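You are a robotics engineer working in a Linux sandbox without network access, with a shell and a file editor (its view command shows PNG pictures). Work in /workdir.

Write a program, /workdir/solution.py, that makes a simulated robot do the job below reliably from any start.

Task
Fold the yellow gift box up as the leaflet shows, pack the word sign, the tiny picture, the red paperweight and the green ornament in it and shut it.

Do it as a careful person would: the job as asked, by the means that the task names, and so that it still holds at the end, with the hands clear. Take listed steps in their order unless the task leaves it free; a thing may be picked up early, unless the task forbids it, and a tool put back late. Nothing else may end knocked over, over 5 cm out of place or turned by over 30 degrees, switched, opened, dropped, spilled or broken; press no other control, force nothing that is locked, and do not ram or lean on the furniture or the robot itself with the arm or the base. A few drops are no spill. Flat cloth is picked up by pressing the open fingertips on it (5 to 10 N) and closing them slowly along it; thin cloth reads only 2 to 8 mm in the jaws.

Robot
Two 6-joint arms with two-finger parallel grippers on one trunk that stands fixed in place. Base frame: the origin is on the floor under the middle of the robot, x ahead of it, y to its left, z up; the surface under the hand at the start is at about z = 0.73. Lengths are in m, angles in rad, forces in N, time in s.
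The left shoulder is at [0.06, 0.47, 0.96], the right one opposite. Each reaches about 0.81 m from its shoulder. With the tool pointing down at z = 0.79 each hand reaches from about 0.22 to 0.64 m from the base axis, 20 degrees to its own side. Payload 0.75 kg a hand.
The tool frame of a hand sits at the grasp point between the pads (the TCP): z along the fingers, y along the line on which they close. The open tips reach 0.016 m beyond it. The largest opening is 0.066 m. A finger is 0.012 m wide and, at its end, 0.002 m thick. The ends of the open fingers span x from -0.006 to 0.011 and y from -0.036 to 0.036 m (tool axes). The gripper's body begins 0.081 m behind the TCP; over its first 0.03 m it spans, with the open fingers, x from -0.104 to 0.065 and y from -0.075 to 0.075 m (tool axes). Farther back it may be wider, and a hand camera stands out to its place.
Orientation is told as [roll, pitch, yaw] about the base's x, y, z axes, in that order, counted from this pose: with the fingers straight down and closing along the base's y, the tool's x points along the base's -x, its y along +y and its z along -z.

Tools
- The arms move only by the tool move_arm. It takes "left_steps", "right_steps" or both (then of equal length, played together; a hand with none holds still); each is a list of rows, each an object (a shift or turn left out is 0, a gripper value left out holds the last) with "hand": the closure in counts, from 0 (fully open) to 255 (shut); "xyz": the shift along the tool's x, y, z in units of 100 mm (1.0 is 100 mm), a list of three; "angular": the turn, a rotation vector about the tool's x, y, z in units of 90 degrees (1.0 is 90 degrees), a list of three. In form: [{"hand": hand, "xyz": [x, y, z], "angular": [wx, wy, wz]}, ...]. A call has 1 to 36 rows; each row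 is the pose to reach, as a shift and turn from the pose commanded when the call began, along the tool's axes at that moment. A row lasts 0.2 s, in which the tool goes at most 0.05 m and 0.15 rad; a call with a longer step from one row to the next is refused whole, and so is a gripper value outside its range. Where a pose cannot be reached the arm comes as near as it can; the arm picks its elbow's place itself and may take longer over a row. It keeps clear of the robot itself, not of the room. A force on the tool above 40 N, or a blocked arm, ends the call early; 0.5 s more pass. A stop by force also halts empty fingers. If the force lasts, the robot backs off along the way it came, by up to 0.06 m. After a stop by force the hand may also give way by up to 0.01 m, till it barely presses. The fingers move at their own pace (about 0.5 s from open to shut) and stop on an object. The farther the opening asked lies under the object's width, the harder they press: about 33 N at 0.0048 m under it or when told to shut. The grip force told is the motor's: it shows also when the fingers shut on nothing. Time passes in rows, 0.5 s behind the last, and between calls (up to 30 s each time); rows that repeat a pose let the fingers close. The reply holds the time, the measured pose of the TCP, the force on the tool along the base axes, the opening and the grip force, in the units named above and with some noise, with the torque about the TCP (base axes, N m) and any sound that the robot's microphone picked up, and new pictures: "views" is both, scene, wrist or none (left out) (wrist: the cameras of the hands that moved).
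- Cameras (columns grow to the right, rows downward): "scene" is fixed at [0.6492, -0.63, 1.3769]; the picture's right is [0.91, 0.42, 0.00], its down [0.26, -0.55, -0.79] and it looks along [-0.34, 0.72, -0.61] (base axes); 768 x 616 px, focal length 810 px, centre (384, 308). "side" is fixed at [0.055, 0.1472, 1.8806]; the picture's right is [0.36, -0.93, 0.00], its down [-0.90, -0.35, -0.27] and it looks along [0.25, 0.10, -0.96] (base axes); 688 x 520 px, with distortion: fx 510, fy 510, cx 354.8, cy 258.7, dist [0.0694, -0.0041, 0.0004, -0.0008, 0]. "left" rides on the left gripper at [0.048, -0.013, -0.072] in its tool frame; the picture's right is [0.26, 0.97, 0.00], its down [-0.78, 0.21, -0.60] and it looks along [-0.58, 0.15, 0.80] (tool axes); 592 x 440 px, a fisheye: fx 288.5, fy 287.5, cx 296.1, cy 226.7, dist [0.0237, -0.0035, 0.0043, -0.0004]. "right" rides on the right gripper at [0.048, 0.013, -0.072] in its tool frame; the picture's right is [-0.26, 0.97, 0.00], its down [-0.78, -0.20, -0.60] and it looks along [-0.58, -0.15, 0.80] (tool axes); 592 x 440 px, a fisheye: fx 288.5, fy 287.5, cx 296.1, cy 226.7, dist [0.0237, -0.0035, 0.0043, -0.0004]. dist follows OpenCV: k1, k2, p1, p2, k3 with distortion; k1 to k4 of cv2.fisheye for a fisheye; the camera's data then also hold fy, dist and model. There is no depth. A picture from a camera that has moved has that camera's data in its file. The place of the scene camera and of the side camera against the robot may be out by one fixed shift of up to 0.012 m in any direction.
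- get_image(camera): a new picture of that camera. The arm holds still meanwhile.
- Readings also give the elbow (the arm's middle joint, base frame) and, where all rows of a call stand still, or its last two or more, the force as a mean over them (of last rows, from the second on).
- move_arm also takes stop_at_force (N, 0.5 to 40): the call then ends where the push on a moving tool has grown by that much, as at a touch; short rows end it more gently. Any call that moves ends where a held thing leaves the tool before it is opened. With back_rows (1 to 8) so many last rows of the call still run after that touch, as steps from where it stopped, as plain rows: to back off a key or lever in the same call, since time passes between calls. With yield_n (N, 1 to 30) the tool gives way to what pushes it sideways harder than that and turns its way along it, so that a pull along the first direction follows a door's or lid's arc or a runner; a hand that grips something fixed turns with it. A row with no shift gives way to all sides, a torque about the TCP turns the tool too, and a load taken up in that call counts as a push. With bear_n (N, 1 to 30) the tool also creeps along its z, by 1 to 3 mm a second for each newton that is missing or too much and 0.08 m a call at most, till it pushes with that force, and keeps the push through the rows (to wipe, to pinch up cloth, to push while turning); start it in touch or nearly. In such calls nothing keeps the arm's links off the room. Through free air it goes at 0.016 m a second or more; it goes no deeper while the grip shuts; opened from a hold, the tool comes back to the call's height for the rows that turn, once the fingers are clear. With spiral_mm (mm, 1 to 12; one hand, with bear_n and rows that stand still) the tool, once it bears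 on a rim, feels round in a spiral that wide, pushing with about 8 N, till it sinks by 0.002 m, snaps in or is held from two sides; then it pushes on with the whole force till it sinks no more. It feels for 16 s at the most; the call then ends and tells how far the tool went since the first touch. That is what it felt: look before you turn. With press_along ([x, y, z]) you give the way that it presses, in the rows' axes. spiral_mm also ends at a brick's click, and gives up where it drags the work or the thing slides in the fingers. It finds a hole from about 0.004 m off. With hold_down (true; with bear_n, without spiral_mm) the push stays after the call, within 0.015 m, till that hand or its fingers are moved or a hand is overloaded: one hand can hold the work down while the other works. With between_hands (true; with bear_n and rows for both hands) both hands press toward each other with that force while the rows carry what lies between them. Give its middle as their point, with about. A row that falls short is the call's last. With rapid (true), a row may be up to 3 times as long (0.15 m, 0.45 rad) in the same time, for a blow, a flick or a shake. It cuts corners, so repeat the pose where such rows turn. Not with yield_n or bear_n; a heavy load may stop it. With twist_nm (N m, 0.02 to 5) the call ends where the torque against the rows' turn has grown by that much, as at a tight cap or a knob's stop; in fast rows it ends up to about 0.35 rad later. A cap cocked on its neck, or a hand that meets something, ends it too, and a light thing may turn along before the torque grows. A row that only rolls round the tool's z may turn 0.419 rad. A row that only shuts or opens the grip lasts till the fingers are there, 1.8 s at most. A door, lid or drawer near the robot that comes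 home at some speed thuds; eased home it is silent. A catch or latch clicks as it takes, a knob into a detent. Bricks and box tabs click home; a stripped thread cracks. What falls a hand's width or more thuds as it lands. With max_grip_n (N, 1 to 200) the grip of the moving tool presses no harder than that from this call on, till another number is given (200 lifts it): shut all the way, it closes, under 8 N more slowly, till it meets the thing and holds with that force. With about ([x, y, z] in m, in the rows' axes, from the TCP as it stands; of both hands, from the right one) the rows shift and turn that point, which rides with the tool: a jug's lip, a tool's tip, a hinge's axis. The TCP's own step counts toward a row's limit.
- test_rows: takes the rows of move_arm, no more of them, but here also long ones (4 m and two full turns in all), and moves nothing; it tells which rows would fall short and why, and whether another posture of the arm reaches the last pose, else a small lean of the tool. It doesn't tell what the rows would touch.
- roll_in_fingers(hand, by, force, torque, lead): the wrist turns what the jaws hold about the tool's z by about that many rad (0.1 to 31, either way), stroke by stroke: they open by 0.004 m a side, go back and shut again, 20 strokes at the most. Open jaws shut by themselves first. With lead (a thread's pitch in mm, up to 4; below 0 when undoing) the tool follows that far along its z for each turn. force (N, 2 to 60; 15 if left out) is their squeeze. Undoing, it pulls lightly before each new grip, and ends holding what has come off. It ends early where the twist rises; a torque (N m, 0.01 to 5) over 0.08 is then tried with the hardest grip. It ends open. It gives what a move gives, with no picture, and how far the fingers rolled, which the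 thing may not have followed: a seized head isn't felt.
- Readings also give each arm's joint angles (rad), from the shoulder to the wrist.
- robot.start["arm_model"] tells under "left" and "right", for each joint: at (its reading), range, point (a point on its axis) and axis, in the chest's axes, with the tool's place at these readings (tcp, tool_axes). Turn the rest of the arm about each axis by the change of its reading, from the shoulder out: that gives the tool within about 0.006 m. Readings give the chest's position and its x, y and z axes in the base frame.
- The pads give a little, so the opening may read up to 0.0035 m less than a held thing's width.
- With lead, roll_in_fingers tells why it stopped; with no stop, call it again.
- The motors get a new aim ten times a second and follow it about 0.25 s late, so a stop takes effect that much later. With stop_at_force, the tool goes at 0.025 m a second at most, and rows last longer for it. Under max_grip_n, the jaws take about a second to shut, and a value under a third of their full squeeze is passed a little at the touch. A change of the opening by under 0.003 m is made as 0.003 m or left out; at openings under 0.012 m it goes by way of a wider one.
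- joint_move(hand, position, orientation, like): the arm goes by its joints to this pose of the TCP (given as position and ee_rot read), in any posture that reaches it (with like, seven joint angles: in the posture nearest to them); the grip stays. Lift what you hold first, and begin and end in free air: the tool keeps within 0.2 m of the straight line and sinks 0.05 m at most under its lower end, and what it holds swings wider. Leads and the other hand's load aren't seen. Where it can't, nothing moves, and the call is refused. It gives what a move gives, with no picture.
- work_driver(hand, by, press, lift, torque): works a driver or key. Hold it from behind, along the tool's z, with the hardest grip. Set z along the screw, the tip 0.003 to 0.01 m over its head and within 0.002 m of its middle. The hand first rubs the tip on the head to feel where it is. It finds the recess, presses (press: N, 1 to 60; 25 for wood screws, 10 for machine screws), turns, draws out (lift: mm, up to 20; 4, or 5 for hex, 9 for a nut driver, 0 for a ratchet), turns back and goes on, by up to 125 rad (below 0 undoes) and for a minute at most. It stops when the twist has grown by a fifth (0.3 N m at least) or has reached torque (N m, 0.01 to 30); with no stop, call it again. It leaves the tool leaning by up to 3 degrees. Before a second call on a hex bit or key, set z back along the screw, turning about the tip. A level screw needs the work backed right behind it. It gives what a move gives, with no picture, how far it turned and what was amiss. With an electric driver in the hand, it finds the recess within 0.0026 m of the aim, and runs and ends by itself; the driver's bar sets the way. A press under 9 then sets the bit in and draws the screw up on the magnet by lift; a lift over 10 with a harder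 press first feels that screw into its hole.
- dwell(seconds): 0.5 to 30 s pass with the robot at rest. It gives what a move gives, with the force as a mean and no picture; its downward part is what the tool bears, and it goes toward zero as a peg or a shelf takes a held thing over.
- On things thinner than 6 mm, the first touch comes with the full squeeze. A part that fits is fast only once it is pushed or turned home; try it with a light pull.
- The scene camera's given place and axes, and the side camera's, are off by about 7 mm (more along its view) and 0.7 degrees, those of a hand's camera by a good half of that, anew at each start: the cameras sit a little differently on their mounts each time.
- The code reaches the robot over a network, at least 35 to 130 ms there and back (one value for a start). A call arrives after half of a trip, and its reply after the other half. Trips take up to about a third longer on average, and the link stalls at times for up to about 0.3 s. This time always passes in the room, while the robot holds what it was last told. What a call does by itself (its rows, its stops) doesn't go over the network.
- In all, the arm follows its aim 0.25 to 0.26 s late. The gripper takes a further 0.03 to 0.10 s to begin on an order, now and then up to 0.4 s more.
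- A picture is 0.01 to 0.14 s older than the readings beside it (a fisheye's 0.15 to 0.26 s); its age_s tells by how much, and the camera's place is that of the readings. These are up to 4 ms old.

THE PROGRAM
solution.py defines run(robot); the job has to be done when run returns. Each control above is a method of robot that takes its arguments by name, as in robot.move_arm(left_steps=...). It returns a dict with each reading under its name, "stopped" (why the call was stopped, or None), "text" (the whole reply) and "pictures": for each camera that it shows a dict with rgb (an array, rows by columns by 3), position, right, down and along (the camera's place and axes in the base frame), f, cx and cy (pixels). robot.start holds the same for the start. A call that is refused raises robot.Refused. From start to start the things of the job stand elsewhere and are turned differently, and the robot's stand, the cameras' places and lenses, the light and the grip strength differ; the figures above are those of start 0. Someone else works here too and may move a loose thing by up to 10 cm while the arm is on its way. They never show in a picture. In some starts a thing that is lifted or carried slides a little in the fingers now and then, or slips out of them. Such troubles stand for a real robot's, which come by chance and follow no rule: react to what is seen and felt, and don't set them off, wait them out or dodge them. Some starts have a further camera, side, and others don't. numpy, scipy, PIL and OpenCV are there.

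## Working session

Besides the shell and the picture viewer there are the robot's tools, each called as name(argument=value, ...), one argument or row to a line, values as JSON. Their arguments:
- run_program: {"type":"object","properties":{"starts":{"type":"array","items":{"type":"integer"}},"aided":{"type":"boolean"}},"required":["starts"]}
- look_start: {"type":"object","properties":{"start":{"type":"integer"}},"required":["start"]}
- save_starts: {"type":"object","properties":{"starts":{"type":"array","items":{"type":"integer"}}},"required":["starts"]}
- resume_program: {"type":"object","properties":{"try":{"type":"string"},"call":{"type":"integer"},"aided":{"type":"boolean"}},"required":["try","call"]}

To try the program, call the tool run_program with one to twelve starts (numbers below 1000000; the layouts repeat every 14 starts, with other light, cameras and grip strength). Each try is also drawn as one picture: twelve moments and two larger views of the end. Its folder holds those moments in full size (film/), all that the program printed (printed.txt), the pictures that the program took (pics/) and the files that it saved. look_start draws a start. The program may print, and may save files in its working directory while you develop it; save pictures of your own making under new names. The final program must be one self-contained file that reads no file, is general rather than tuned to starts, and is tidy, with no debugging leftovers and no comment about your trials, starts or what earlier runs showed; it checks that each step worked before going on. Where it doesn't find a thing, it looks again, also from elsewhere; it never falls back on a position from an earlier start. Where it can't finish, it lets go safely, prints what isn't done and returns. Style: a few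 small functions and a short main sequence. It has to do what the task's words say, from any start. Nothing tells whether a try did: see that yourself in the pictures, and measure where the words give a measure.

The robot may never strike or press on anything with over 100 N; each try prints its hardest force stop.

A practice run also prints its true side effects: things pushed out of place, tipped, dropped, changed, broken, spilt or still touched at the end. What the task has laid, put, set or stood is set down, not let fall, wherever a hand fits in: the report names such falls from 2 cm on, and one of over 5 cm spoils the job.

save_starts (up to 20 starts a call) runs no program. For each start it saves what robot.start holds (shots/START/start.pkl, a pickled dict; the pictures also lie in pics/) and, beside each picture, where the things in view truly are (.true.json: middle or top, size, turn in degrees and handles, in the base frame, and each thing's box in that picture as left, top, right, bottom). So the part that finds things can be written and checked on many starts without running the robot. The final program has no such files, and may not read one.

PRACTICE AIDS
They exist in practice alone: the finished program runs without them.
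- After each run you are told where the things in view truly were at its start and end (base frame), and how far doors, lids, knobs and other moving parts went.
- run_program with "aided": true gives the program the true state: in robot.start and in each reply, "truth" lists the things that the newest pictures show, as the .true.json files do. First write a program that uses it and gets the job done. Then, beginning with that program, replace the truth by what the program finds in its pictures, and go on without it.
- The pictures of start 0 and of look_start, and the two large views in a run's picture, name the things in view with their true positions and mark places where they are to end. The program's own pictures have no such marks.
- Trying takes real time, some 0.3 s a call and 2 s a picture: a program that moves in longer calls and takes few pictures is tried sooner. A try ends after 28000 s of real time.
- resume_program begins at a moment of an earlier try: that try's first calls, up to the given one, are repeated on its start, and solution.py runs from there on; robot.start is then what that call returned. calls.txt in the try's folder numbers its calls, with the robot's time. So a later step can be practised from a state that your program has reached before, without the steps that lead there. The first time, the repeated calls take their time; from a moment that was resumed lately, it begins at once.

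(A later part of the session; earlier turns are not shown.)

resume_program(
  try="runs/016_start1",
  call=36,
  aided=true,
)

```text
start 1: the program ran to its end; ended at 444 s after 120 calls; force stops 0; side effects: none; picture: runs/018_start1/film.png
truly, at the start (base frame, m): yellow gift box middle [0.292, 0.093, 0.731], turned -47.0 degrees; word sign middle [0.559, -0.056, 0.75], turned -60.0 degrees; yellow gift box inside top [0.293, 0.094, 0.733], turned -47.0 degrees; tiny picture middle [0.596, -0.151, 0.748], turned -74.0 degrees; red paperweight middle [0.466, -0.092, 0.751], turned -52.0 degrees; green ornament middle [0.504, -0.179, 0.75], turned -86.0 degrees; yellow gift box back wall middle [0.358, 0.154, 0.731], turned to -0.0 degrees (shut 90.0, open 0.0); yellow gift box right back ear middle [0.429, 0.076, 0.731], turned to 0.0 degrees (shut 90.0, open 0.0); yellow gift box right side middle [0.363, 0.015, 0.731], turned to 0.0 degrees (shut 90.0, open 0.0); yellow gift box left back ear middle [0.287, 0.231, 0.731], turned to 0.0 degrees (shut 90.0, open 0.0); yellow gift box lid middle [0.421, 0.211, 0.731], turned to -0.0 degrees (shut 90.0, open 0.0); yellow gift box left side middle [0.221, 0.17, 0.731], turned to 0.0 degrees (shut 90.0, open 0.0); yellow gift box right front ear middle [0.296, -0.046, 0.731], turned to 0.0 degrees (shut 90.0, open 0.0); yellow gift box front wall middle [0.225, 0.032, 0.731], turned to -0.0 degrees (shut 90.0, open 0.0); yellow gift box right lid wing middle [0.488, 0.143, 0.731], turned to 0.0 degrees (shut 90.0, open 0.0); yellow gift box left lid wing middle [0.358, 0.283, 0.731], turned to 0.0 degrees (shut 90.0, open 0.0)
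truly, at the end (base frame, m): yellow gift box middle [0.38, 0.051, 0.732], turned -59.0 degrees; word sign middle [0.564, -0.066, 0.75], turned -56.0 degrees; yellow gift box inside top [0.381, 0.052, 0.733], turned -59.0 degrees; tiny picture middle [0.607, -0.157, 0.748], turned -70.0 degrees; red paperweight middle [0.473, -0.107, 0.751], turned -48.0 degrees; green ornament middle [0.518, -0.192, 0.75], turned -82.0 degrees; yellow gift box left side middle [0.325, 0.141, 0.732], turned to 0.2 degrees (shut 90.0, open 0.0); yellow gift box left back ear middle [0.402, 0.187, 0.732], turned to 0.7 degrees (shut 90.0, open 0.0); yellow gift box left front ear middle [0.247, 0.094, 0.732], turned to 0.4 degrees (shut 90.0, open 0.0); yellow gift box front wall middle [0.303, 0.005, 0.732], turned to 0.0 degrees (shut 90.0, open 0.0); yellow gift box back wall middle [0.457, 0.098, 0.732], turned to -0.1 degrees (shut 90.0, open 0.0); yellow gift box wall top middle [0.283, -0.007, 0.732], turned to 0.0 degrees (shut 90.0, open 0.0); yellow gift box inner wall middle [0.264, -0.019, 0.732], turned to 0.0 degrees (shut 90.0, open 0.0); yellow gift box left lid wing middle [0.483, 0.225, 0.732], turned to 0.3 degrees (shut 90.0, open 0.0); yellow gift box right side middle [0.434, -0.039, 0.732], turned to 0.9 degrees (shut 90.0, open 0.0); yellow gift box lid middle [0.53, 0.142, 0.731], turned to 0.1 degrees (shut 90.0, open 0.0)
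truly, parts that move: yellow gift box back wall turns from 90 (shut) to 0 (open) degrees: -0 at the start, -0.2 to 0.1 on the way, -0.1 at the end; yellow gift box right back ear turns from 90 (shut) to 0 (open) degrees: 0 at the start, 0 to 0.5 on the way, 0.4 at the end; yellow gift box right side turns from 90 (shut) to 0 (open) degrees: 0 at the start, 0 to 1.4 on the way, 0.9 at the end; yellow gift box left back ear turns from 90 (shut) to 0 (open) degrees: 0 at the start, 0 to 1 on the way, 0.7 at the end; yellow gift box lid turns from 90 (shut) to 0 (open) degrees: -0 at the start, -0.1 to 0.2 on the way, 0.1 at the end; yellow gift box left side turns from 90 (shut) to 0 (open) degrees: 0 at the start, -0.1 to 0.2 on the way, 0.2 at the end; yellow gift box right front ear turns from 90 (shut) to 0 (open) degrees: 0 at the start, 0 to 0.2 on the way, 0.2 at the end; yellow gift box front wall turns from 90 (shut) to 0 (open) degrees: -0 at the start, -0 to 0.2 on the way, 0 at the end
8.5 
  seen 0.3344 0.1296 -46.8 {('side', -1): -3} (264 0.96 0.18) true [0.329, 0.122, 0.732] -48.0 tilt 0 
   (9, 6, -2.5, 8) pressed [ 0.684 -0.301  2.359] 2.2 F3 shut 0.0 1.5N z 2.4 2.3 rolled 0.0 z 2.2 
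  seen 0.3463 0.1164 -46.0 {('side', -1): -3} (73 0.53 1.42) true [0.366, 0.082, 0.732] -46.0 tilt 0 
   (13, 9, -2, 8) pressed [-0.954  0.067 -1.307] -0.4 F6 shut 22.0 6.8N z 1.7 0.9 rolled 0.0 z -2.3 
  seen 0.3508 0.1079 -46.8 {('side', -1): -3} (73 0.57 0.83) true [0.37, 0.072, 0.731] -48.0 tilt 0 
   (8, 3, -2, 12) pressed [4.002 0.812 5.1  ] 4.5 F2 shut 0.6 0.1N z 5.5 5.4 rolled 0.6 z 5.2 
  seen 0.3610 0.0919 -48.2 {('side', -1): -3} (80 0.63 0.85) true [0.38, 0.056, 0.731] -49.0 tilt 0 LBE=1
   (6, 4, -2.5, 8) pressed [ 2.713 -1.568  1.08 ] 1.0 F6 shut 0.0 11.9N z 0.9 0.8 rolled 0.0 z 1.2 LBE=1
  seen 0.3520 0.1062 -48.9 {('side', 1): 0} (272 0.97 0.23) true [0.346, 0.098, 0.732] -50.0 tilt 0 LBE=1
   (9, 6, -2.5, 8) pressed [ 1.506 -0.935 -1.748] -1.9 F6 shut 54.8 5.0N z 0.9 -1.7 rolled 44.1 z -0.3 LBE=1
  seen 0.3499 0.1079 -49.1 {('side', 1): 0} (274 0.98 0.23) true [0.344, 0.1, 0.732] -50.0 tilt 0 LBE=1
   (13, 9, -2, 8) pressed [ 0.194 -1.107 -2.095] -2.0 F13 shut 59.7 7.6N z 0.9 -2.0 rolled 40.9 z -1.8 LBE=1
  seen 0.3473 0.1111 -49.5 {('side', 1): 0} (283 0.99 0.18) true [0.342, 0.103, 0.731] -50.0 tilt 0 LBE=1
   (8, 3, -2, 12) pressed [ 1.67  -0.594 -1.215] -0.7 F3 shut 41.2 2.3N z 0.9 -0.7 rolled 10.7 z -1.3 LBE=1 RS=1
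  seen 0.3412 0.1236 -51.3 {('side', 1): 1} (273 0.96 0.19) true [0.336, 0.115, 0.732] -52.0 tilt 0 LBE=1 RS=1
   (6, 4, -2.5, 8) pressed [ 5.293 -3.753  3.883] 2.8 F3 shut 0.6 0.2N z 3.3 3.2 rolled 0.6 z 4.2 LBE=1 RS=1
  seen 0.3529 0.1109 -53.2 {('wing', -1): 0} (294 0.94 0.29) true [0.347, 0.103, 0.732] -54.0 tilt 0 LBE=1 LLW=1 RS=1
   (9, 6, -2.5, 8) pressed [ 3.353 -3.923  2.127] 1.5 F8 shut 0.0 18.7N z 1.5 1.4 rolled 0.0 z 1.3 LBE=1 RS=1
  seen 0.3583 0.1037 -57.3 {('wing', -1): 0} (55 0.56 0.69) true [0.371, 0.065, 0.732] -59.0 tilt 0 LBE=1 LF=1 RS=1
   (13, 9, -2, 8) pressed [ 1.192 -2.693 -1.795] -1.2 F10 shut 27.0 7.5N z 1.1 0.0 rolled 8.1 z -2.0 LBE=1 LF=1 RS=1
  seen 0.3616 0.1005 -58.7 {('wing', -1): -1} (57 0.55 0.96) true [0.375, 0.059, 0.732] -59.0 tilt 0 LBE=1 LLW=1 LF=1 RS=1
   (8, 3, -2, 12) pressed [ 0.66  -4.101 -1.629] -1.0 F5 shut 28.1 2.9N z 1.4 0.3 rolled 0.0 z -2.8 LBE=1 LF=1 RS=1
  seen 0.3658 0.0922 -58.8 {('wing', -1): -1} (57 0.55 0.93) true [0.38, 0.051, 0.732] -59.0 tilt 0 LBE=1 LF=1 RS=1
```

```bash
cd /workdir && ls && wc -l *.py
```

```text
__pycache__
agg.py
an1.py
an2.py
an3.py
an4.py
an5.py
an6.py
an7.py
cal5.pkl
core.py
dev.py
fit0.py
fit1.py
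fit2.py
geo.py
lay.py
lib.py
mont.py
ops.py
pics
rig.py
runs
see.py
shots
solution.py
start0
   19 agg.py
   22 an1.py
    7 an2.py
   21 an3.py
   16 an4.py
   11 an5.py
   11 an6.py
   11 an7.py
  140 core.py
   58 dev.py
   46 fit0.py
   41 fit1.py
   26 fit2.py
   28 geo.py
   21 lay.py
   75 lib.py
   14 mont.py
   65 ops.py
  171 rig.py
  137 see.py
    9 solution.py
  949 total
```

```bash
cd /workdir && cat rig.py
```

```text
import numpy as np, cv2
from scipy.spatial.transform import Rotation
from scipy.optimize import least_squares
from scipy.ndimage import map_coordinates, gaussian_filter
from numpy.linalg import inv, norm
np.set_printoptions(precision=3,suppress=True,linewidth=200)
TABLE = 0.73
DOWN = np.diag([-1.0, 1, -1])
SIDE = {'left': -1, 'right': 1}
TIP = np.array([0, 0, 16.0])
STIFFNESS = np.array([75, 165, 200, 60, 150, 30.0])
SAG = np.array([0, -0.0215, -0.0065, 0, 0.001, 0])
DEADBAND = np.array([0.001, 0.0145, 0.0095, 0.004, 0.004, 0.003])
LIMIT = np.array([[-3.1, 3.1], [-1.8, 1.25], [-0.15, 3.1], [-3.1, 3.1], [-1.85, 2.2], [-3.1, 3.1]])
class Trouble(Exception):
    pass
def sin(a): return np.sin(np.radians(a))
def cos(a): return np.cos(np.radians(a))
def turn(axis, angle): return Rotation.from_rotvec(np.asarray(axis, float) * angle).as_matrix()
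def rx(a): c,s=np.cos(a),np.sin(a); return np.array([[1,0,0],[0,c,-s],[0,s,c]])
def ry(a): c,s=np.cos(a),np.sin(a); return np.array([[c,0,s],[0,1,0],[-s,0,c]])
def rz(a): c,s=np.cos(a),np.sin(a); return np.array([[c,-s,0],[s,c,0],[0,0,1]])
def pose(p, R=np.eye(3)):
    T = np.eye(4); T[:3, :3] = R; T[:3, 3] = p; return T
def twist(x): return pose(x[:3], turn(x[3:], 1))
def unit(v): return np.asarray(v, float) / norm(v)
def wrap(a): return (a + np.pi) % (2 * np.pi) - np.pi
def rotvec(R): return Rotation.from_matrix(R).as_rotvec()
def apply(T, P): return np.asarray(P) @ T[:3, :3].T + T[:3, 3]
def aim(z, back):
    """Tool axes with the fingers along z and the big camera block towards back."""
    z = unit(z); x = -unit(np.asarray(back) - np.dot(back, z) * z)
    return np.array([x, np.cross(z, x), z]).T
def blend(A, B, t):
    return pose(A[:3, 3] * (1 - t) + B[:3, 3] * t, A[:3, :3] @ turn(rotvec(A[:3, :3].T @ B[:3, :3]), t))
def gap(A, B): return norm(A[:3, 3] - B[:3, 3]), norm(rotvec(A[:3, :3].T @ B[:3, :3]))
def shoulder(name): return np.array([0.06, -0.47 * SIDE[name], 0.96])
def chain(name, q):
    s=SIDE[name]; p=shoulder(name); R=rz(s*q[0]); P=[p,p]; A=[s*R[:,2],R[:,1]]
    R=R@ry(q[1]); p=p+R@[0.06,0,0.3]; P.append(p); A.append(R[:,1])
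    R=R@ry(q[2]); p=p+R@[0,0,0.3]; P.append(p); A.append(s*R[:,2])
    R=R@rz(s*q[3]); P.append(p); A.append(R[:,1])
    R=R@ry(q[4]); P.append(p); A.append(s*R[:,2])
    return pose(p+R@[0,0,0.2],R@rz(s*q[5])),np.array(P),np.array(A)
def fk(name, q): return chain(name, q)[0]
def ik(name, T, near=None):
    s=SIDE[name]; w=T[:3,3]-0.2*T[:3,2]-shoulder(name); a=np.arctan2(w[1],w[0]); r=np.hypot(*w[:2]); d=norm(w)
    L=np.hypot(.06,.3); o=np.arctan2(.06,.3)
    if d>L+.299: raise Trouble('out of reach of the %s arm: %s'%(name,T[:3,3]))
    q2=np.arctan2(r,w[2])-np.arccos((L*L+d*d-.09)/(2*L*d))-o
    q4=np.pi-np.arccos((L*L+.09-d*d)/(2*L*.3))+o
    M=(rz(a)@ry(q2+q4)).T@T[:3,:3]
    b=np.arccos(np.clip(M[2,2],-1,1)); u=np.arctan2(M[1,2],M[0,2]); v=np.arctan2(M[2,1],-M[2,0])
    c=[np.array([s*a,q2,q4,s*u,b,s*v]),np.array([s*a,q2,q4,s*wrap(u+np.pi),-b,s*wrap(v+np.pi)])]
    return c[0] if near is None else min(c,key=lambda q:np.abs(wrap(q-near)).sum())
def read_pose(reply, name):
    return pose(reply[name+'_position'],Rotation.from_euler('xyz',reply[name+'_ee_rot']).as_matrix()@DOWN)
class Arm:
    def __init__(self, name, reply):
        self.name = name
        self.offset = np.zeros(6); self.mount = np.zeros(6)
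        self.command = read_pose(reply, name)
        self.way = np.zeros(6); self.load = np.zeros(6); self.grip = 0; self.unsure = False
        self.read(reply); self.goal = self.q
    def read(self, reply):
        rough = np.array(reply[self.name + '_joint angles'])[[0, 1, 3, 4, 5, 6]]
        try: self.q = ik(self.name, read_pose(reply, self.name), rough)
        except Trouble: self.q = rough
        if np.abs(self.q - rough).max() > 0.01: self.q = rough
        self.force = np.array(reply[self.name + '_wrist_force']); self.opening = reply[self.name + '_opening'] * 1000
    @property
    def pose(self): return fk(self.name, self.q + self.offset)
    def orders(self, poses, forces=None, point=TIP):
        """Joint orders that bring the true tool through the poses while it exerts the forces."""
        q = mark = self.q; start = self.load; out = []
        for i, T in enumerate(poses):
            q = ik(self.name, T, q + self.offset) - self.offset
            moved = np.abs(q - mark) > 0.001
            self.way = np.where(moved, np.sign(q - mark), self.way); mark = np.where(moved, q, mark)
            _, P, A = chain(self.name, q)
            F = np.zeros(3) if forces is None else forces[i]
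            self.load = np.cross(A, apply(T, np.asarray(point) / 1000) - P) @ F / STIFFNESS
            if forces is None: self.load = start * max(0, 1 - (i + 1) / min(3, len(poses)))
            elif np.abs(q - self.q).max() < 0.008 and norm(self.load) > norm(start): self.way = np.clip(self.load / DEADBAND, -1, 1)
            out.append(q + self.load + SAG + self.way * DEADBAND)
        self.goal = q
        return out
def between(A, poses, step):
    """The poses with points added, at most step (mm) apart."""
    out = []
    for B in poses:
        d, a = gap(A, B); n = max(1, int(np.ceil(max(d * 1000 / step, a / min(0.1, step * 0.008)) - 1e-6)))
        out += [blend(A, B, (i + 1) / n) for i in range(n)]; A = B
    return out
class Rig:
    def __init__(self, robot):
        self.robot = robot; self.reply = robot.start
        self.left, self.right = self.arms = [Arm(name, robot.start) for name in SIDE]
    def take(self, reply):
        self.reply = reply
        for arm in self.arms:
            arm.read(reply)
            if reply['stopped'] and 'measured one' in reply['stopped']:
                arm.command = read_pose(reply, arm.name); arm.load = np.zeros(6)
        return reply
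    def play(self, orders, **options):
        """Sends joint orders, {arm: [q, ...]}, as rows. False if the move was stopped."""
        last = {arm: arm.command for arm in orders}; rows = []
        for i in range(max(map(len, orders.values()))):
            new = {arm: fk(arm.name, Q[min(i, len(Q) - 1)]) for arm, Q in orders.items()}
            n = int(max(max(np.divide(gap(last[arm], new[arm]), (0.048, 0.145))) for arm in orders)) + 1
            rows += [{arm: blend(last[arm], new[arm], (k + 1) / n) for arm in orders} for k in range(n)]; last = new
        for k in range(0, len(rows), 36):
            steps = {}
            for arm in orders:
                shifts = [inv(arm.command) @ row[arm] for row in rows[k:k + 36]]
                steps[arm.name + '_steps'] = [dict(hand=arm.grip, xyz=(S[:3, 3] * 10).tolist(), angular=(rotvec(S[:3, :3]) / (np.pi / 2)).tolist()) for S in shifts]
            reply = self.robot.move_arm(**steps, **options)
            for arm in orders: arm.command = rows[k:k + 36][-1][arm]
            if self.take(reply)['stopped']: raise Trouble('the arm was stopped by force')
            if 'out of reach' in reply['text']:
                for arm in orders: arm.command = fk(arm.name, arm.q + SAG); arm.load = np.zeros(6); arm.unsure = True
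                raise Trouble('the arm fell short')
    def go(self, arm, *poses, step=15, grip=None, rest=1, **options):
        path = between(arm.pose, poses, step)
        if step > 6:
            A, B = ([arm.pose] + path)[-2:]; path[-1:] = [blend(A, B, t) for t in (0.6, 0.9, 1)]
        if grip is not None: arm.grip = grip
        Q = arm.orders(path)
        return self.play({arm: Q + Q[-1:] * rest}, **options)
    def fly(self, arm, T, **options):
        if arm.unsure:
            C = arm.command; arm.unsure = False
            self.take(self.robot.joint_move(hand=arm.name, position=C[:3, 3].tolist(), orientation=Rotation.from_matrix(C[:3, :3] @ DOWN).as_euler('xyz').tolist(), like=np.insert(arm.q, 2, 0).tolist()))
        a, b = arm.q + arm.offset, ik(arm.name, T)
        n = int(max(np.abs(b - a).max() / 0.09, gap(arm.pose, T)[0] / 0.035)) + 1
        return self.go(arm, *[fk(arm.name, a + (b - a) * (i + 1) / n) for i in range(n)], step=45, **options)
    def push(self, arm, force, point=TIP):
        """Builds up a force where the tool stands."""
        Q = arm.orders([arm.pose] * 3, [np.asarray(force) * t for t in (0.34, 0.67, 1)], point)
        return self.play({arm: Q + Q[-1:]})
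    def wait(self, seconds): self.take(self.robot.dwell(seconds=seconds))
    def picture(self, camera): return self.robot.get_image(camera=camera)['pictures'][camera]
class Frame:
    """A frame on the table; points in it are in mm."""
    def __init__(self, x, y, yaw): self.x, self.y, self.yaw = x, y, yaw; self.T = pose([x, y, TABLE], rz(yaw))
    def point(self, p): return apply(self.T, np.asarray(p) / 1000)
    def way(self, v): return self.T[:3, :3] @ v
    def tool(self, p, R, point=TIP): return self.T @ pose((np.asarray(p) - R @ point) / 1000, R)
    def place(self, arm, point=TIP): return apply(inv(self.T) @ arm.pose, np.asarray(point) / 1000) * 1000
def block(x, y, z, step=12):
    axes = [np.linspace(a, b, int((b - a) / step) + 2) for a, b in (x, y, z)]
    P = np.stack(np.meshgrid(*axes), -1).reshape(-1, 3)
    return P[((P == P.min(0)) | (P == P.max(0))).any(1)]
PALM = np.vstack([block((-22, 18), (-77, 77), (-100, -75)), block((-40, 22), (-32, 32), (-230, -100), 16),
                  block((-120, -40), (-23, 23), (-140, -96), 16), block((18, 65), (-22, 22), (-95, -70), 16)])
FINGER = np.array([(x * (6 + 21 * t), y, 16 - 64 * u) for u in np.arange(0, 1.45, 0.12) for t in [min(u, 1)] for x in (-1, 0, 1) for y in (4 * t, 2 + 26 * t)])
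RING = np.array([(cos(a), sin(a)) for a in range(0, 360, 45)]) * 0.03
def hull(arm, q, opening=0):
    """Points on the hand and forearm at the true joint angles q."""
    T, P, A = chain(arm.name, q); finger = FINGER + (0, opening / 2, 0)
    forearm = np.linspace(P[2], P[3], 14)[:, None] + RING @ [A[2], np.cross(A[2], A[3])]
    return np.vstack([apply(T, np.vstack([finger, finger * (1, -1, 1), PALM]) / 1000), forearm.reshape(-1, 3)])
def sweep(arm, poses, opening=0):
    """The points that the arm covers at the poses, and the room (mm) left to its limits, the table and the robot's shelf."""
    try: Q = np.array([ik(arm.name, T) for T in poses])
    except Trouble: return None, -np.inf
    points = np.array([hull(arm, q, opening) for q in Q]); body = points[:, 2 * len(FINGER):].reshape(-1, 3)
    joints = min((Q - LIMIT[:, 0]).min(), (LIMIT[:, 1] - Q).min(), Q[:, 4].min() - 0.2, Q[:, 2].min() - 0.45, 1.5 - np.abs(np.diff(Q, axis=0)).max(initial=0))
    points = points.reshape(-1, 3); shelf = np.maximum(points[:, 0] - 0.175, points[:, 2] - 0.85).min()
    return points, min(joints * 150, shelf * 1000, (body[:, 2].min() - TABLE) * 1000)
```

```bash
cd /workdir && cat see.py
```

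```text
from rig import *
from scipy.spatial import cKDTree
X,Y,Z=np.eye(3)
CARD = 3.0
def mirrored(half): return half + [(-x, y) for x, y in half[::-1]]
def make_panels():
    """name: (parent, a point of the crease, the way the panel extends, outline), flat, in mm."""
    panels = {
        'base': (None, None, None, mirrored([(85.5, -70.6), (85.5, 70.6)])),
        'front': ('base', (0, -70.6), -Y, mirrored([(85.5, -70.6), (85.5, -109.5)])),
        'top': ('front', (0, -109.5), -Y, mirrored([(82.5, -109.5), (82.3, -116.4)])),
        'inner': ('top', (0, -116.4), -Y, mirrored([(82.3, -116.4), (81.3, -154.9), (65.5, -154.9), (63, -157.4), (31.5, -157.4), (29, -154.9)])),
        'back': ('base', (0, 70.6), Y, mirrored([(85.5, 70.6), (85.5, 109.7)])),
        'lid': ('back', (0, 109.7), Y, mirrored([(81.2, 109.7), (81.2, 241)])),
        'tuck': ('lid', (0, 241), Y, mirrored([(76.2, 241), (65.3, 273)]))}
    for s in (-1, 1):
        for name, parent, point, way, outline in (
                ('side', 'base', (85.5, 0), X, [(85.5, -67.2), (125, -67.2), (125, 67.2), (85.5, 67.2)]),
                ('front ear', ('side', s), (0, -67.2), -Y, [(88.5, -67.2), (88.5, -117.9), (113.6, -117.9), (123, -97), (123, -67.2)]),
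                ('back ear', ('side', s), (0, 67.2), Y, [(88.5, 67.2), (88.5, 114.4), (113.2, 114.4), (123, 94), (123, 67.2)]),
                ('wing', 'lid', (81.2, 0), X, [(81.2, 115), (90.8, 118.5), (100.1, 128.2), (107.1, 139.4), (112.5, 151.5), (112.5, 223.4), (81.2, 235.7)])):
            panels[name, s] = (parent, (s * point[0], point[1]), way * (s, 1, 1), [(s * x, y) for x, y in outline])
    return panels
PANELS = make_panels()
def rim(outline, step=4.0):
    """Points along an outline on both faces of the card, and the outline's direction there."""
    A = np.array(outline, float); points = []; ways = []
    for a, b in zip(A, np.roll(A, -1, 0)):
        n = int(np.ceil(norm(b - a) / step)); points += [a + (b - a) * (i + 0.5) / n for i in range(n)]; ways += [unit(b - a)] * n
    n = len(points)
    return np.c_[np.tile(points, (2, 1)), np.repeat([0, CARD], n)], np.c_[np.tile(ways, (2, 1)), np.zeros(2 * n)]
RIMS = {name: rim(panel[3]) for name, panel in PANELS.items()}
def folded(angles):
    """Where each panel is (mm, box frame) at these crease angles (degrees)."""
    places = {'base': np.eye(4)}
    for name, (parent, point, way, _) in PANELS.items():
        if parent:
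            R = turn(np.cross(way, Z), np.radians(angles.get(name, 0))); p = np.array([*point, CARD / 2])
            places[name] = places[parent] @ pose(p - R @ p, R)
    return places
def camera_pose(pic):
    u, _, v = np.linalg.svd(np.array([pic['right'], pic['down'], pic['along']]).T)
    return pose(pic['position'], u @ v)
def project(pic, C, P):
    x, y, z = np.moveaxis(apply(inv(C), P), -1, 0); k = pic.get('dist')
    if pic.get('model') == 'fisheye':
        r = np.hypot(x, y) + 1e-12; t = np.minimum(np.arctan2(r, z), 1.75); g = t * np.polyval([*k[::-1], 1], t * t) / r
        u, v = x * g, y * g
    else:
        u, v = x / np.maximum(z, 1e-3), y / np.maximum(z, 1e-3)
        if k is not None:
            r = np.minimum(u * u + v * v, 2); g = np.polyval([k[4], k[1], k[0], 1], r)
            u, v = u * g + 2 * k[2] * u * v + k[3] * (r + 2 * u * u), v * g + k[2] * (r + 2 * v * v) + 2 * k[3] * u * v
    return np.stack([pic['cx'] + pic['f'] * u, pic['cy'] + pic.get('fy', pic['f']) * v], -1)
def sample(image, uv, outside=0.0):
    return map_coordinates(image, [uv[..., 1], uv[..., 0]], order=1, cval=outside)
class View:
    """A picture with its yellow card marked: kind is 1 on card, -1 off it and 0 where it is too dark to tell."""
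    def __init__(self, pic, arm=None, reply=None):
        self.pic, self.arm, self.nominal = pic, arm, camera_pose(pic)
        if arm: self.q, self.held = arm.q.copy(), inv(read_pose(reply, arm.name)) @ self.nominal
        r, g, b = (gaussian_filter(pic['rgb'][..., i].astype(np.float32), 0.7) + 8 for i in range(3))
        yellow = np.log(g / b); warm = np.log(r / g); lit = g > 62; tint = yellow - warm
        bright = tint[g > 0.75 * np.percentile(g, 90)]
        wood = np.median(np.r_[0.1, bright[(bright > 0) & (bright < 0.27)]]); top = np.median(np.r_[0.6, bright[bright > wood + 0.12]])
        card = (tint > wood + np.clip(0.45 * (top - wood), 0.07, 0.22)) & (warm > -0.1)
        self.kind = np.where(card, 1.0, -1.0) * lit
        gy, gx = np.gradient(yellow); size = np.hypot(gx, gy)
        v, u = np.nonzero((size > 0.02) & lit); n = -np.c_[gx[v, u], gy[v, u]] / size[v, u, None]; p = np.c_[u, v]
        a, c, m = sample(size, p - n), sample(size, p + n), size[v, u]
        keep = (m >= a) & (m > c) & (sample(self.kind, p - 3 * n) > 0.9) & (sample(self.kind, p + 3 * n) < -0.9) & (sample(self.kind, p + 5 * n) < -0.9)
        p = p + n * (0.5 * (a - c) / np.minimum(a - 2 * m + c, -1e-6))[:, None]
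        self.edge, self.normal = p[keep][::3], n[keep][::3]
    def camera(self, offset=None, mount=None):
        if not self.arm: return self.nominal
        if offset is None: offset, mount = self.arm.offset, self.arm.mount
        return fk(self.arm.name, self.q + offset) @ twist(mount) @ self.held
class Box(Frame):
    def __init__(self, x, y, yaw, angles=()):
        super().__init__(x, y, yaw); self.angles = dict(angles)
    def rims(self, shift=0.0):
        places = folded(self.angles)
        return [self.point(apply(places[name], P + shift * ways)) for name, (P, ways) in RIMS.items()]
    def mask(self, view, C):
        mask = np.zeros(view.kind.shape, np.uint8)
        for P in self.rims():
            low, high = np.split(np.clip(project(view.pic, C, P) * 8, -3e4, 3e4).round().astype(np.int32), 2)
            for face in (low, high, *np.stack([low, high, np.roll(high, 1, 0), np.roll(low, 1, 0)], 1)):
                cv2.fillPoly(mask, [face], 1, shift=3)
        return mask.astype(np.float32)
    def silhouette(self, view, C):
        """Which rim points are on the box's outline in the view, where, and their outward normals."""
        uv = project(view.pic, C, np.vstack(self.rims())); t = project(view.pic, C, np.vstack(self.rims(0.5))) - uv
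        n = np.c_[t[:, 1], -t[:, 0]] / (norm(t, axis=1)[:, None] + 1e-9); mask = self.mask(view, C)
        a, b = sample(mask, uv + 2 * n, 1), sample(mask, uv - 2 * n, 1)
        index = np.nonzero(np.minimum(a, b) < 0.3)[0]; index = index[np.abs(a - b)[index] > 0.5]
        return index, uv[index], (n * np.sign(b - a)[:, None])[index]
def fit(box, views, creases=(), arms=(), slack=(0.01, 0.05), radii=(24, 12, 6, 3, 2)):
    """Fits the box's place, these creases and these arms' errors to the card's edges. Gives the box and the share of edges explained."""
    sigma = np.r_[slack[0], slack[0], slack[1], [15] * len(creases), ([0.01, 0.02, 0.02, 0.04, 0.04, 0.04] + [0.004] * 3 + [0.007] * 3) * len(arms)]
    mean = np.r_[box.x, box.y, box.yaw, [box.angles.get(c, 0) for c in creases], np.zeros(12 * len(arms))]
    x = np.r_[np.zeros(3 + len(creases)), np.ravel([(a.offset, a.mount) for a in arms])] / sigma
    def unpack(x):
        p = mean + x * sigma; errors = dict(zip(arms, p[3 + len(creases):].reshape(-1, 2, 6)))
        return Box(*p[:3], {**box.angles, **dict(zip(creases, p[3:]))}), errors, [v.camera(*errors.get(v.arm, ())) for v in views]
    for radius in radii:
        now, _, cameras = unpack(x); pairs = []
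        for view, C in zip(views, cameras):
            index, uv, n = now.silhouette(view, C); reach = 2.5 * radius + 8
            if len(index) and len(view.edge):
                d, k = cKDTree(np.c_[uv, n * reach]).query(np.c_[view.edge, view.normal * reach]); ok = d < reach
                pairs.append((index[k[ok]], view.edge[ok], n[k[ok]]))
            else: pairs.append((index[:0], uv[:0], n[:0]))
        def misses(x):
            now, _, cameras = unpack(x); P = np.vstack(now.rims())
            return np.concatenate([((project(v.pic, C, P[i]) - e) * n).sum(1) for v, C, (i, e, n) in zip(views, cameras, pairs)])
        for _ in range(3):
            r = misses(x); J = np.array([misses(x + 1e-3 * d) - r for d in np.eye(len(x))]).T / 1e-3
            w = 1 / (1 + (2 * r / radius) ** 2) / (1.5 * radius) ** 2
            x = x - np.linalg.solve(J.T @ (J * w[:, None]) + np.eye(len(x)), J.T @ (w * r) + x)
    found, errors, _ = unpack(x)
    for arm in arms: arm.offset, arm.mount = errors[arm]
    found.edges = int((np.abs(misses(x)) < 1.5).sum()); found.share = found.edges / max(1, len(misses(x))); found.rms=np.median(np.abs(misses(x)))
    return found
def find_blank(views, near=None):
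    """The place of the flat blank that best covers the card seen on the table."""
    cell = 0.005; x, y = np.meshgrid(np.arange(-0.1, 0.95, cell), np.arange(-0.6, 0.75, cell), indexing='ij')
    ground = np.stack([x, y, np.full_like(x, TABLE)], -1)
    seen = sum(sample(v.kind, project(v.pic, v.camera(), ground)) for v in views).astype(np.float32)
    best = (-np.inf,)
    for yaw in np.radians(np.arange(-180, 180, 3)) if near is None else near.yaw + np.radians(np.arange(-15, 16, 1.5)):
        shape = np.zeros((131, 131), np.uint8)
        for panel in PANELS.values():
            cv2.fillPoly(shape, [((np.array(panel[3]) @ rz(yaw)[:2, :2].T / 1000 / cell + 65)[:, ::-1] * 8).round().astype(np.int32)], 1, shift=3)
        score = cv2.filter2D(seen, -1, shape.astype(np.float32), borderType=cv2.BORDER_CONSTANT); i = np.unravel_index(score.argmax(), score.shape)
        best = max(best, (score[i] / shape.sum(), x[i], y[i], yaw))
    return Box(*best[1:]), best[0]
```

```bash
cd /workdir && cat ops.py dev.py solution.py
```

```text
from see import *
def lean(way,tilt,back=None):
    """Fingers tilted from straight down towards way."""
    way=unit(way); return aim(way*sin(tilt)-Z*cos(tilt),way if back is None else back)
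def outward(arm,box,p=(0,0,0)):
    v=box.T[:3,:3].T@(box.point(p)-shoulder(arm.name)); return unit([v[0],v[1],0])
def park(g,arm): g.fly(arm,pose([0.30,-0.30*SIDE[arm.name],0.98],DOWN))
def snap(g,arm): return View(g.picture(arm.name),arm,g.reply)
def look(g,arm,target,height=0.2,tilt=5,swing=0,roll=0):
    """A view of a point on the table from the hand's camera, that high above it."""
    v=(target-shoulder(arm.name))*(1,1,0); R=turn(unit(v),np.radians(roll))@lean(rz(np.radians(swing))@v,tilt)
    ray=R@[-sin(18),0,cos(18)]; T=pose(target+ray*height/ray[2]-R@[0.048,0,-0.072],R)
    wrist=T[:3,3]-0.2*R[:,2]-shoulder(arm.name); far=np.hypot(*wrist[:2])
    T[:2,3]-=wrist[:2]/far*max(0,far-np.sqrt(0.575**2-wrist[2]**2))
    g.fly(arm,T,grip=0,rest=2); return snap(g,arm)
def survey(g):
    box,_=find_blank([View(p) for p in g.robot.start['pictures'].values()]); views=[]; park(g,g.right)
    for n,arm in enumerate(g.arms):
        for i,spot in enumerate([(.25,5,0,0),(.18,0,50,15),(.17,10,-50,-15),(.16,-10+20*n,0,25),(.16,15,20,-25),(.16,0,-20,0)]):
            views.append(look(g,arm,box.point((0,30-60*n,0)),*spot))
            if n==i==0: box,_=find_blank(views,box)
            box=fit(box,views,arms=g.arms[:n+1],radii=(40,30,20,12,6,3,2) if i==0 else (20,10,5,2))
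            print('(%d %.2f %.2f)'%(box.edges,box.share,box.rms),end=' ')
        print((arm.offset*1e3).round(),(arm.mount*1e3).round()); park(g,arm)
    return box
def land(g,arm,box,p,R,point=TIP,high=60,grip=255):
    p=np.asarray(p,float)
    g.fly(arm,box.tool(p+Z*high,R,point),grip=grip)
    g.go(arm,box.tool(p+Z*8,R,point)); g.go(arm,box.tool(p-Z,R,point),step=3)
def hold(g,arm,box,p,R,force=17):
    land(g,arm,box,p,R); g.push(arm,-Z*force)
def rise(g,arm,mm=70,**kw):
    T=arm.pose; g.go(arm,T,rest=0,step=6); g.go(arm,pose(Z*mm/1000)@T,step=20,**kw)
def slide(g,box,shift):
    arm=g.left; p=np.array([0,20,3.]); hold(g,arm,box,p,lean(outward(arm,box,p),5),7)
    path=between(arm.pose,[pose(shift)@arm.pose],8); Q=arm.orders(path,[unit(shift)*6-Z*7]*len(path)); g.play({arm:Q+Q[-1:]}); rise(g,arm)
    return Box(box.x+shift[0],box.y+shift[1],box.yaw)
def locate(g,box,creases=(),p=(0,0,0),arm=None,**spot):
    box=fit(box,[look(g,arm or g.left,box.point(p),**spot)],creases); g.est=box
    print('  seen %.4f %.4f %.1f'%(box.x,box.y,np.degrees(box.yaw)),{c:round(box.angles[c]) for c in creases},'(%d %.2f %.2f)'%(box.edges,box.share,box.rms),'true',g.info(),g.angles())
    return box

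def holder_for(arm,box,spots,avoid):
    """The spot and tool axes at which the arm can press on the box with most room."""
    tree=cKDTree(avoid); walls=np.vstack(box.rims()); walls=cKDTree(np.vstack([walls[walls[:,2]>TABLE+0.008],[0,0,0]])); best=(-np.inf,)
    for rank,p in enumerate(spots):
        out=outward(arm,box,p)
        for tilt in (10,20,30,40):
            for swing in (0,-35,35,-70,70):
                for spin in (0,-45,45,-90,90):
                    R=lean(rz(np.radians(swing))@out,tilt)@rz(np.radians(spin)); P,room=sweep(arm,[box.tool(p,R)]); cost=2*rank+tilt/10+abs(swing)/35+abs(spin)/90
                    if min(room,30)-cost>best[0]:
                        room=min(room,30,tree.query(P,distance_upper_bound=.05)[0].min()*1000-10,walls.query(P,distance_upper_bound=.05)[0].min()*2000)
                        if room-cost>best[0]: best=(room-cost,room,p,R,(tilt,swing,spin))
    return best

def pry(g,box,edge,u,press=6,squeeze=4,roll=24,start=-2.5,da=8,back=Y,span=62):
    """edge: a point of the flap's edge; u: the way from it to the crease."""
    arm=g.left; R=lean(-u,start,back); k=np.sign(R[:,1]@u); pt=np.array([0,34*k,16]); p=np.asarray(edge)+u*(span+1)+Z*CARD
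    land(g,arm,box,p,R,pt,grip=0); g.push(arm,-Z*press,pt); a=(box.place(arm,pt)-p,box.place(arm,pt*(1,-1,1))[2],arm.force[2])
    arm.grip=255; Q=[ik(arm.name,arm.command,arm.q)]; g.play({arm:Q*8},max_grip_n=squeeze)
    pt=np.array([0,(arm.opening/2+1)*k,16]); p=box.place(arm,pt); print('  ',(press,squeeze,start,da),'pressed %s %.1f F%.0f'%a,'shut %.1f %.1fN z %.1f %.1f'%(arm.opening,g.reply['left_grasp_force'],p[2],box.place(arm,pt*(1,-1,1))[2]),end=' ')
    path=[box.tool(p,lean(-u,a,back),pt) for a in np.arange(start+da,roll+start+.1,da)]
    Q=arm.orders(path,[-Z*press]*len(path),pt); g.play({arm:Q+Q[-1:]},views='wrist'); print('rolled %.1f z %.1f'%(arm.opening,box.place(arm,pt)[2]),g.angles())
    g.go(arm,pose(Z*.003)@arm.pose,grip=0,step=2,rest=2); g.go(arm,box.tool(p+Z*60+u*10,R,pt))
import pickle, copy, traceback
from rig import *
from scipy.spatial import cKDTree
from see import *
def _box(x,y,z,d=8):
    g=np.stack(np.meshgrid(*[np.linspace(a,b,max(2,int((b-a)/d)+1)) for a,b in (x,y,z)]),-1).reshape(-1,3); return g
BODY=np.vstack([_box((-22,18),(-77,77),(-100,-75)),_box((-40,22),(-32,32),(-215,-100),12),_box((-120,-40),(-23,23),(-140,-96),11),_box((18,65),(-22,22),(-95,-70),11)])
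def cloud(name,q,opening):
    T,P,A=chain(name,q); F=[]
    for z in np.arange(16,-76,-6):
        t=min(1,(16-z)/64); F+=[(x*(6+21*t),s*(opening/2+y),z) for x in(-1,0,1) for s in(-1,1) for y in(4*t,2+26*t)]
    return apply(T,np.vstack([F,BODY])/1e3),np.linspace(P[2],P[3],20)
def clear(a,b):
    (A,fa),(B,fb)=a,b; t=cKDTree(A)
    return 1e3*min(t.query(B)[0].min(),t.query(fb)[0].min()-.035,cKDTree(B).query(fa)[0].min()-.035,cKDTree(fa).query(fb)[0].min()-.07)
class Dev(Rig):
    def __init__(s,robot,run=None):
        super().__init__(robot); s.log=[]; s.truth={}; s.pics=[]; s.mem={}
        if run:
            L=pickle.load(open('/workdir/runs/%s/log.pkl'%run,'rb')); t=robot.start['time']
            k=max(i for i in range(len(L)) if abs(L[i]['time']-t)<=min(abs(l['time']-t) for l in L)+1e-6); s.log=L[:k+1]; print('restored',k,L[k]['time'],t,L[k].get('tag'))
            for a in s.arms: a.__dict__.update(L[k]['arms'][a.name])
            s.truth=L[k]['truth']; s.mem=L[k]['mem']; s.est=s.mem['box']
        else: s.note(robot.start)
    def note(s,r,tag=None):
        s.mem['box']=getattr(s,'est',None)
        for t in r.get('truth',[]): s.truth[t['name'].replace('yellow gift box ','')]=t
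        s.log.append(dict(time=r.get('time',s.reply['time']),arms={a.name:dict(a.__dict__) for a in s.arms},truth=dict(s.truth),mem=copy.deepcopy(s.mem),tag=tag))
        if r.get('pictures'): s.pics.append(dict(s.log[-1],pictures=r['pictures'],reply={k:v for k,v in s.reply.items() if k not in('pictures','text','truth')},now=r.get('truth')))
    def mark(s,tag): s.mem['box']=getattr(s,'est',None); s.log.append(dict(s.log[-1],arms={a.name:dict(a.__dict__) for a in s.arms},mem=copy.deepcopy(s.mem),tag=tag)); print('== %s at %.1f s'%(tag,s.log[-1]['time']))
    def take(s,r):
        super().take(r); s.note(r)
        extra=[l for l in r['text'].split('\n') if not l.startswith(('left_','right_','time','chest','left joints','right joints','stops so far','hardest press'))]
        if extra: print('   >> %.0fs'%r['time'],' | '.join(extra)[:260])
        return r
    def play(s,orders,**kw):
        N=max(map(len,orders.values())); m=1e9
        for i in list(range(0,N,3))+[N-1]:
            m=min(m,clear(*[cloud(a.name,(orders[a][min(i,len(orders[a])-1)]-a.load-SAG if a in orders else a.q)+a.offset,a.opening) for a in s.arms]))
        if m<12: print('   !! hands within %.0f mm at %.0fs'%(m,s.reply['time']))
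        for a,Q in orders.items():
            Q=np.array(Q)
            if np.abs(Q[:,4]).min()<.15 or (Q<LIMIT[:,0]).any() or (Q>LIMIT[:,1]).any(): print('   !! joints',a.name,Q.min(0),Q.max(0))
        return super().play(orders,**kw)
    def picture(s,camera):
        r=s.robot.get_image(camera=camera); s.note(r); return r['pictures'][camera]
    def see(s,cam='scene'): s.picture(cam); return s.angles()
    def angles(s): return ' '.join('%s=%.0f'%(''.join(w[0] for w in k.split()).upper() if k!='lid' else 'LID',t['now']) for k,t in sorted(s.truth.items()) if abs(t.get('now',0))>.5)
    def box(s):
        t=s.truth['yellow gift box']; return Box(*t['centre'][:2],np.radians(t['yaw']))
    def info(s):
        t=s.truth['yellow gift box']; return '%s %s tilt %s'%(t['centre'],t['yaw'],t['tilt'])
    def save(s): pickle.dump(s.log,open('log.pkl','wb')); pickle.dump(s.pics,open('pics.pkl','wb'))
def drive(robot,main,run=None):
    g=Dev(robot,run)
    try: main(g)
    except Exception: print(traceback.format_exc()[-700:])
    finally: g.save()
import sys; sys.path.insert(0,'/workdir')
from dev import *; from ops import *
def run(robot): drive(robot,main,'016_start1')
def main(g):
    box=g.est
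    for key,name,edge,u in ((('side',-1),'left side',(-125,0,0),X),(('side',1),'right side',(125,0,0),-X),(('wing',-1),'left lid wing',(-112.5,188,0),X)):
        for press,squeeze,start,da in ((6,4,-2.5,8),(9,6,-2.5,8),(13,9,-2,8),(8,3,-2,12)):
            pry(g,box,edge,u,press,squeeze,24,start,da); box=locate(g,box,[key])
            if g.truth[name]['now']>6: break
```

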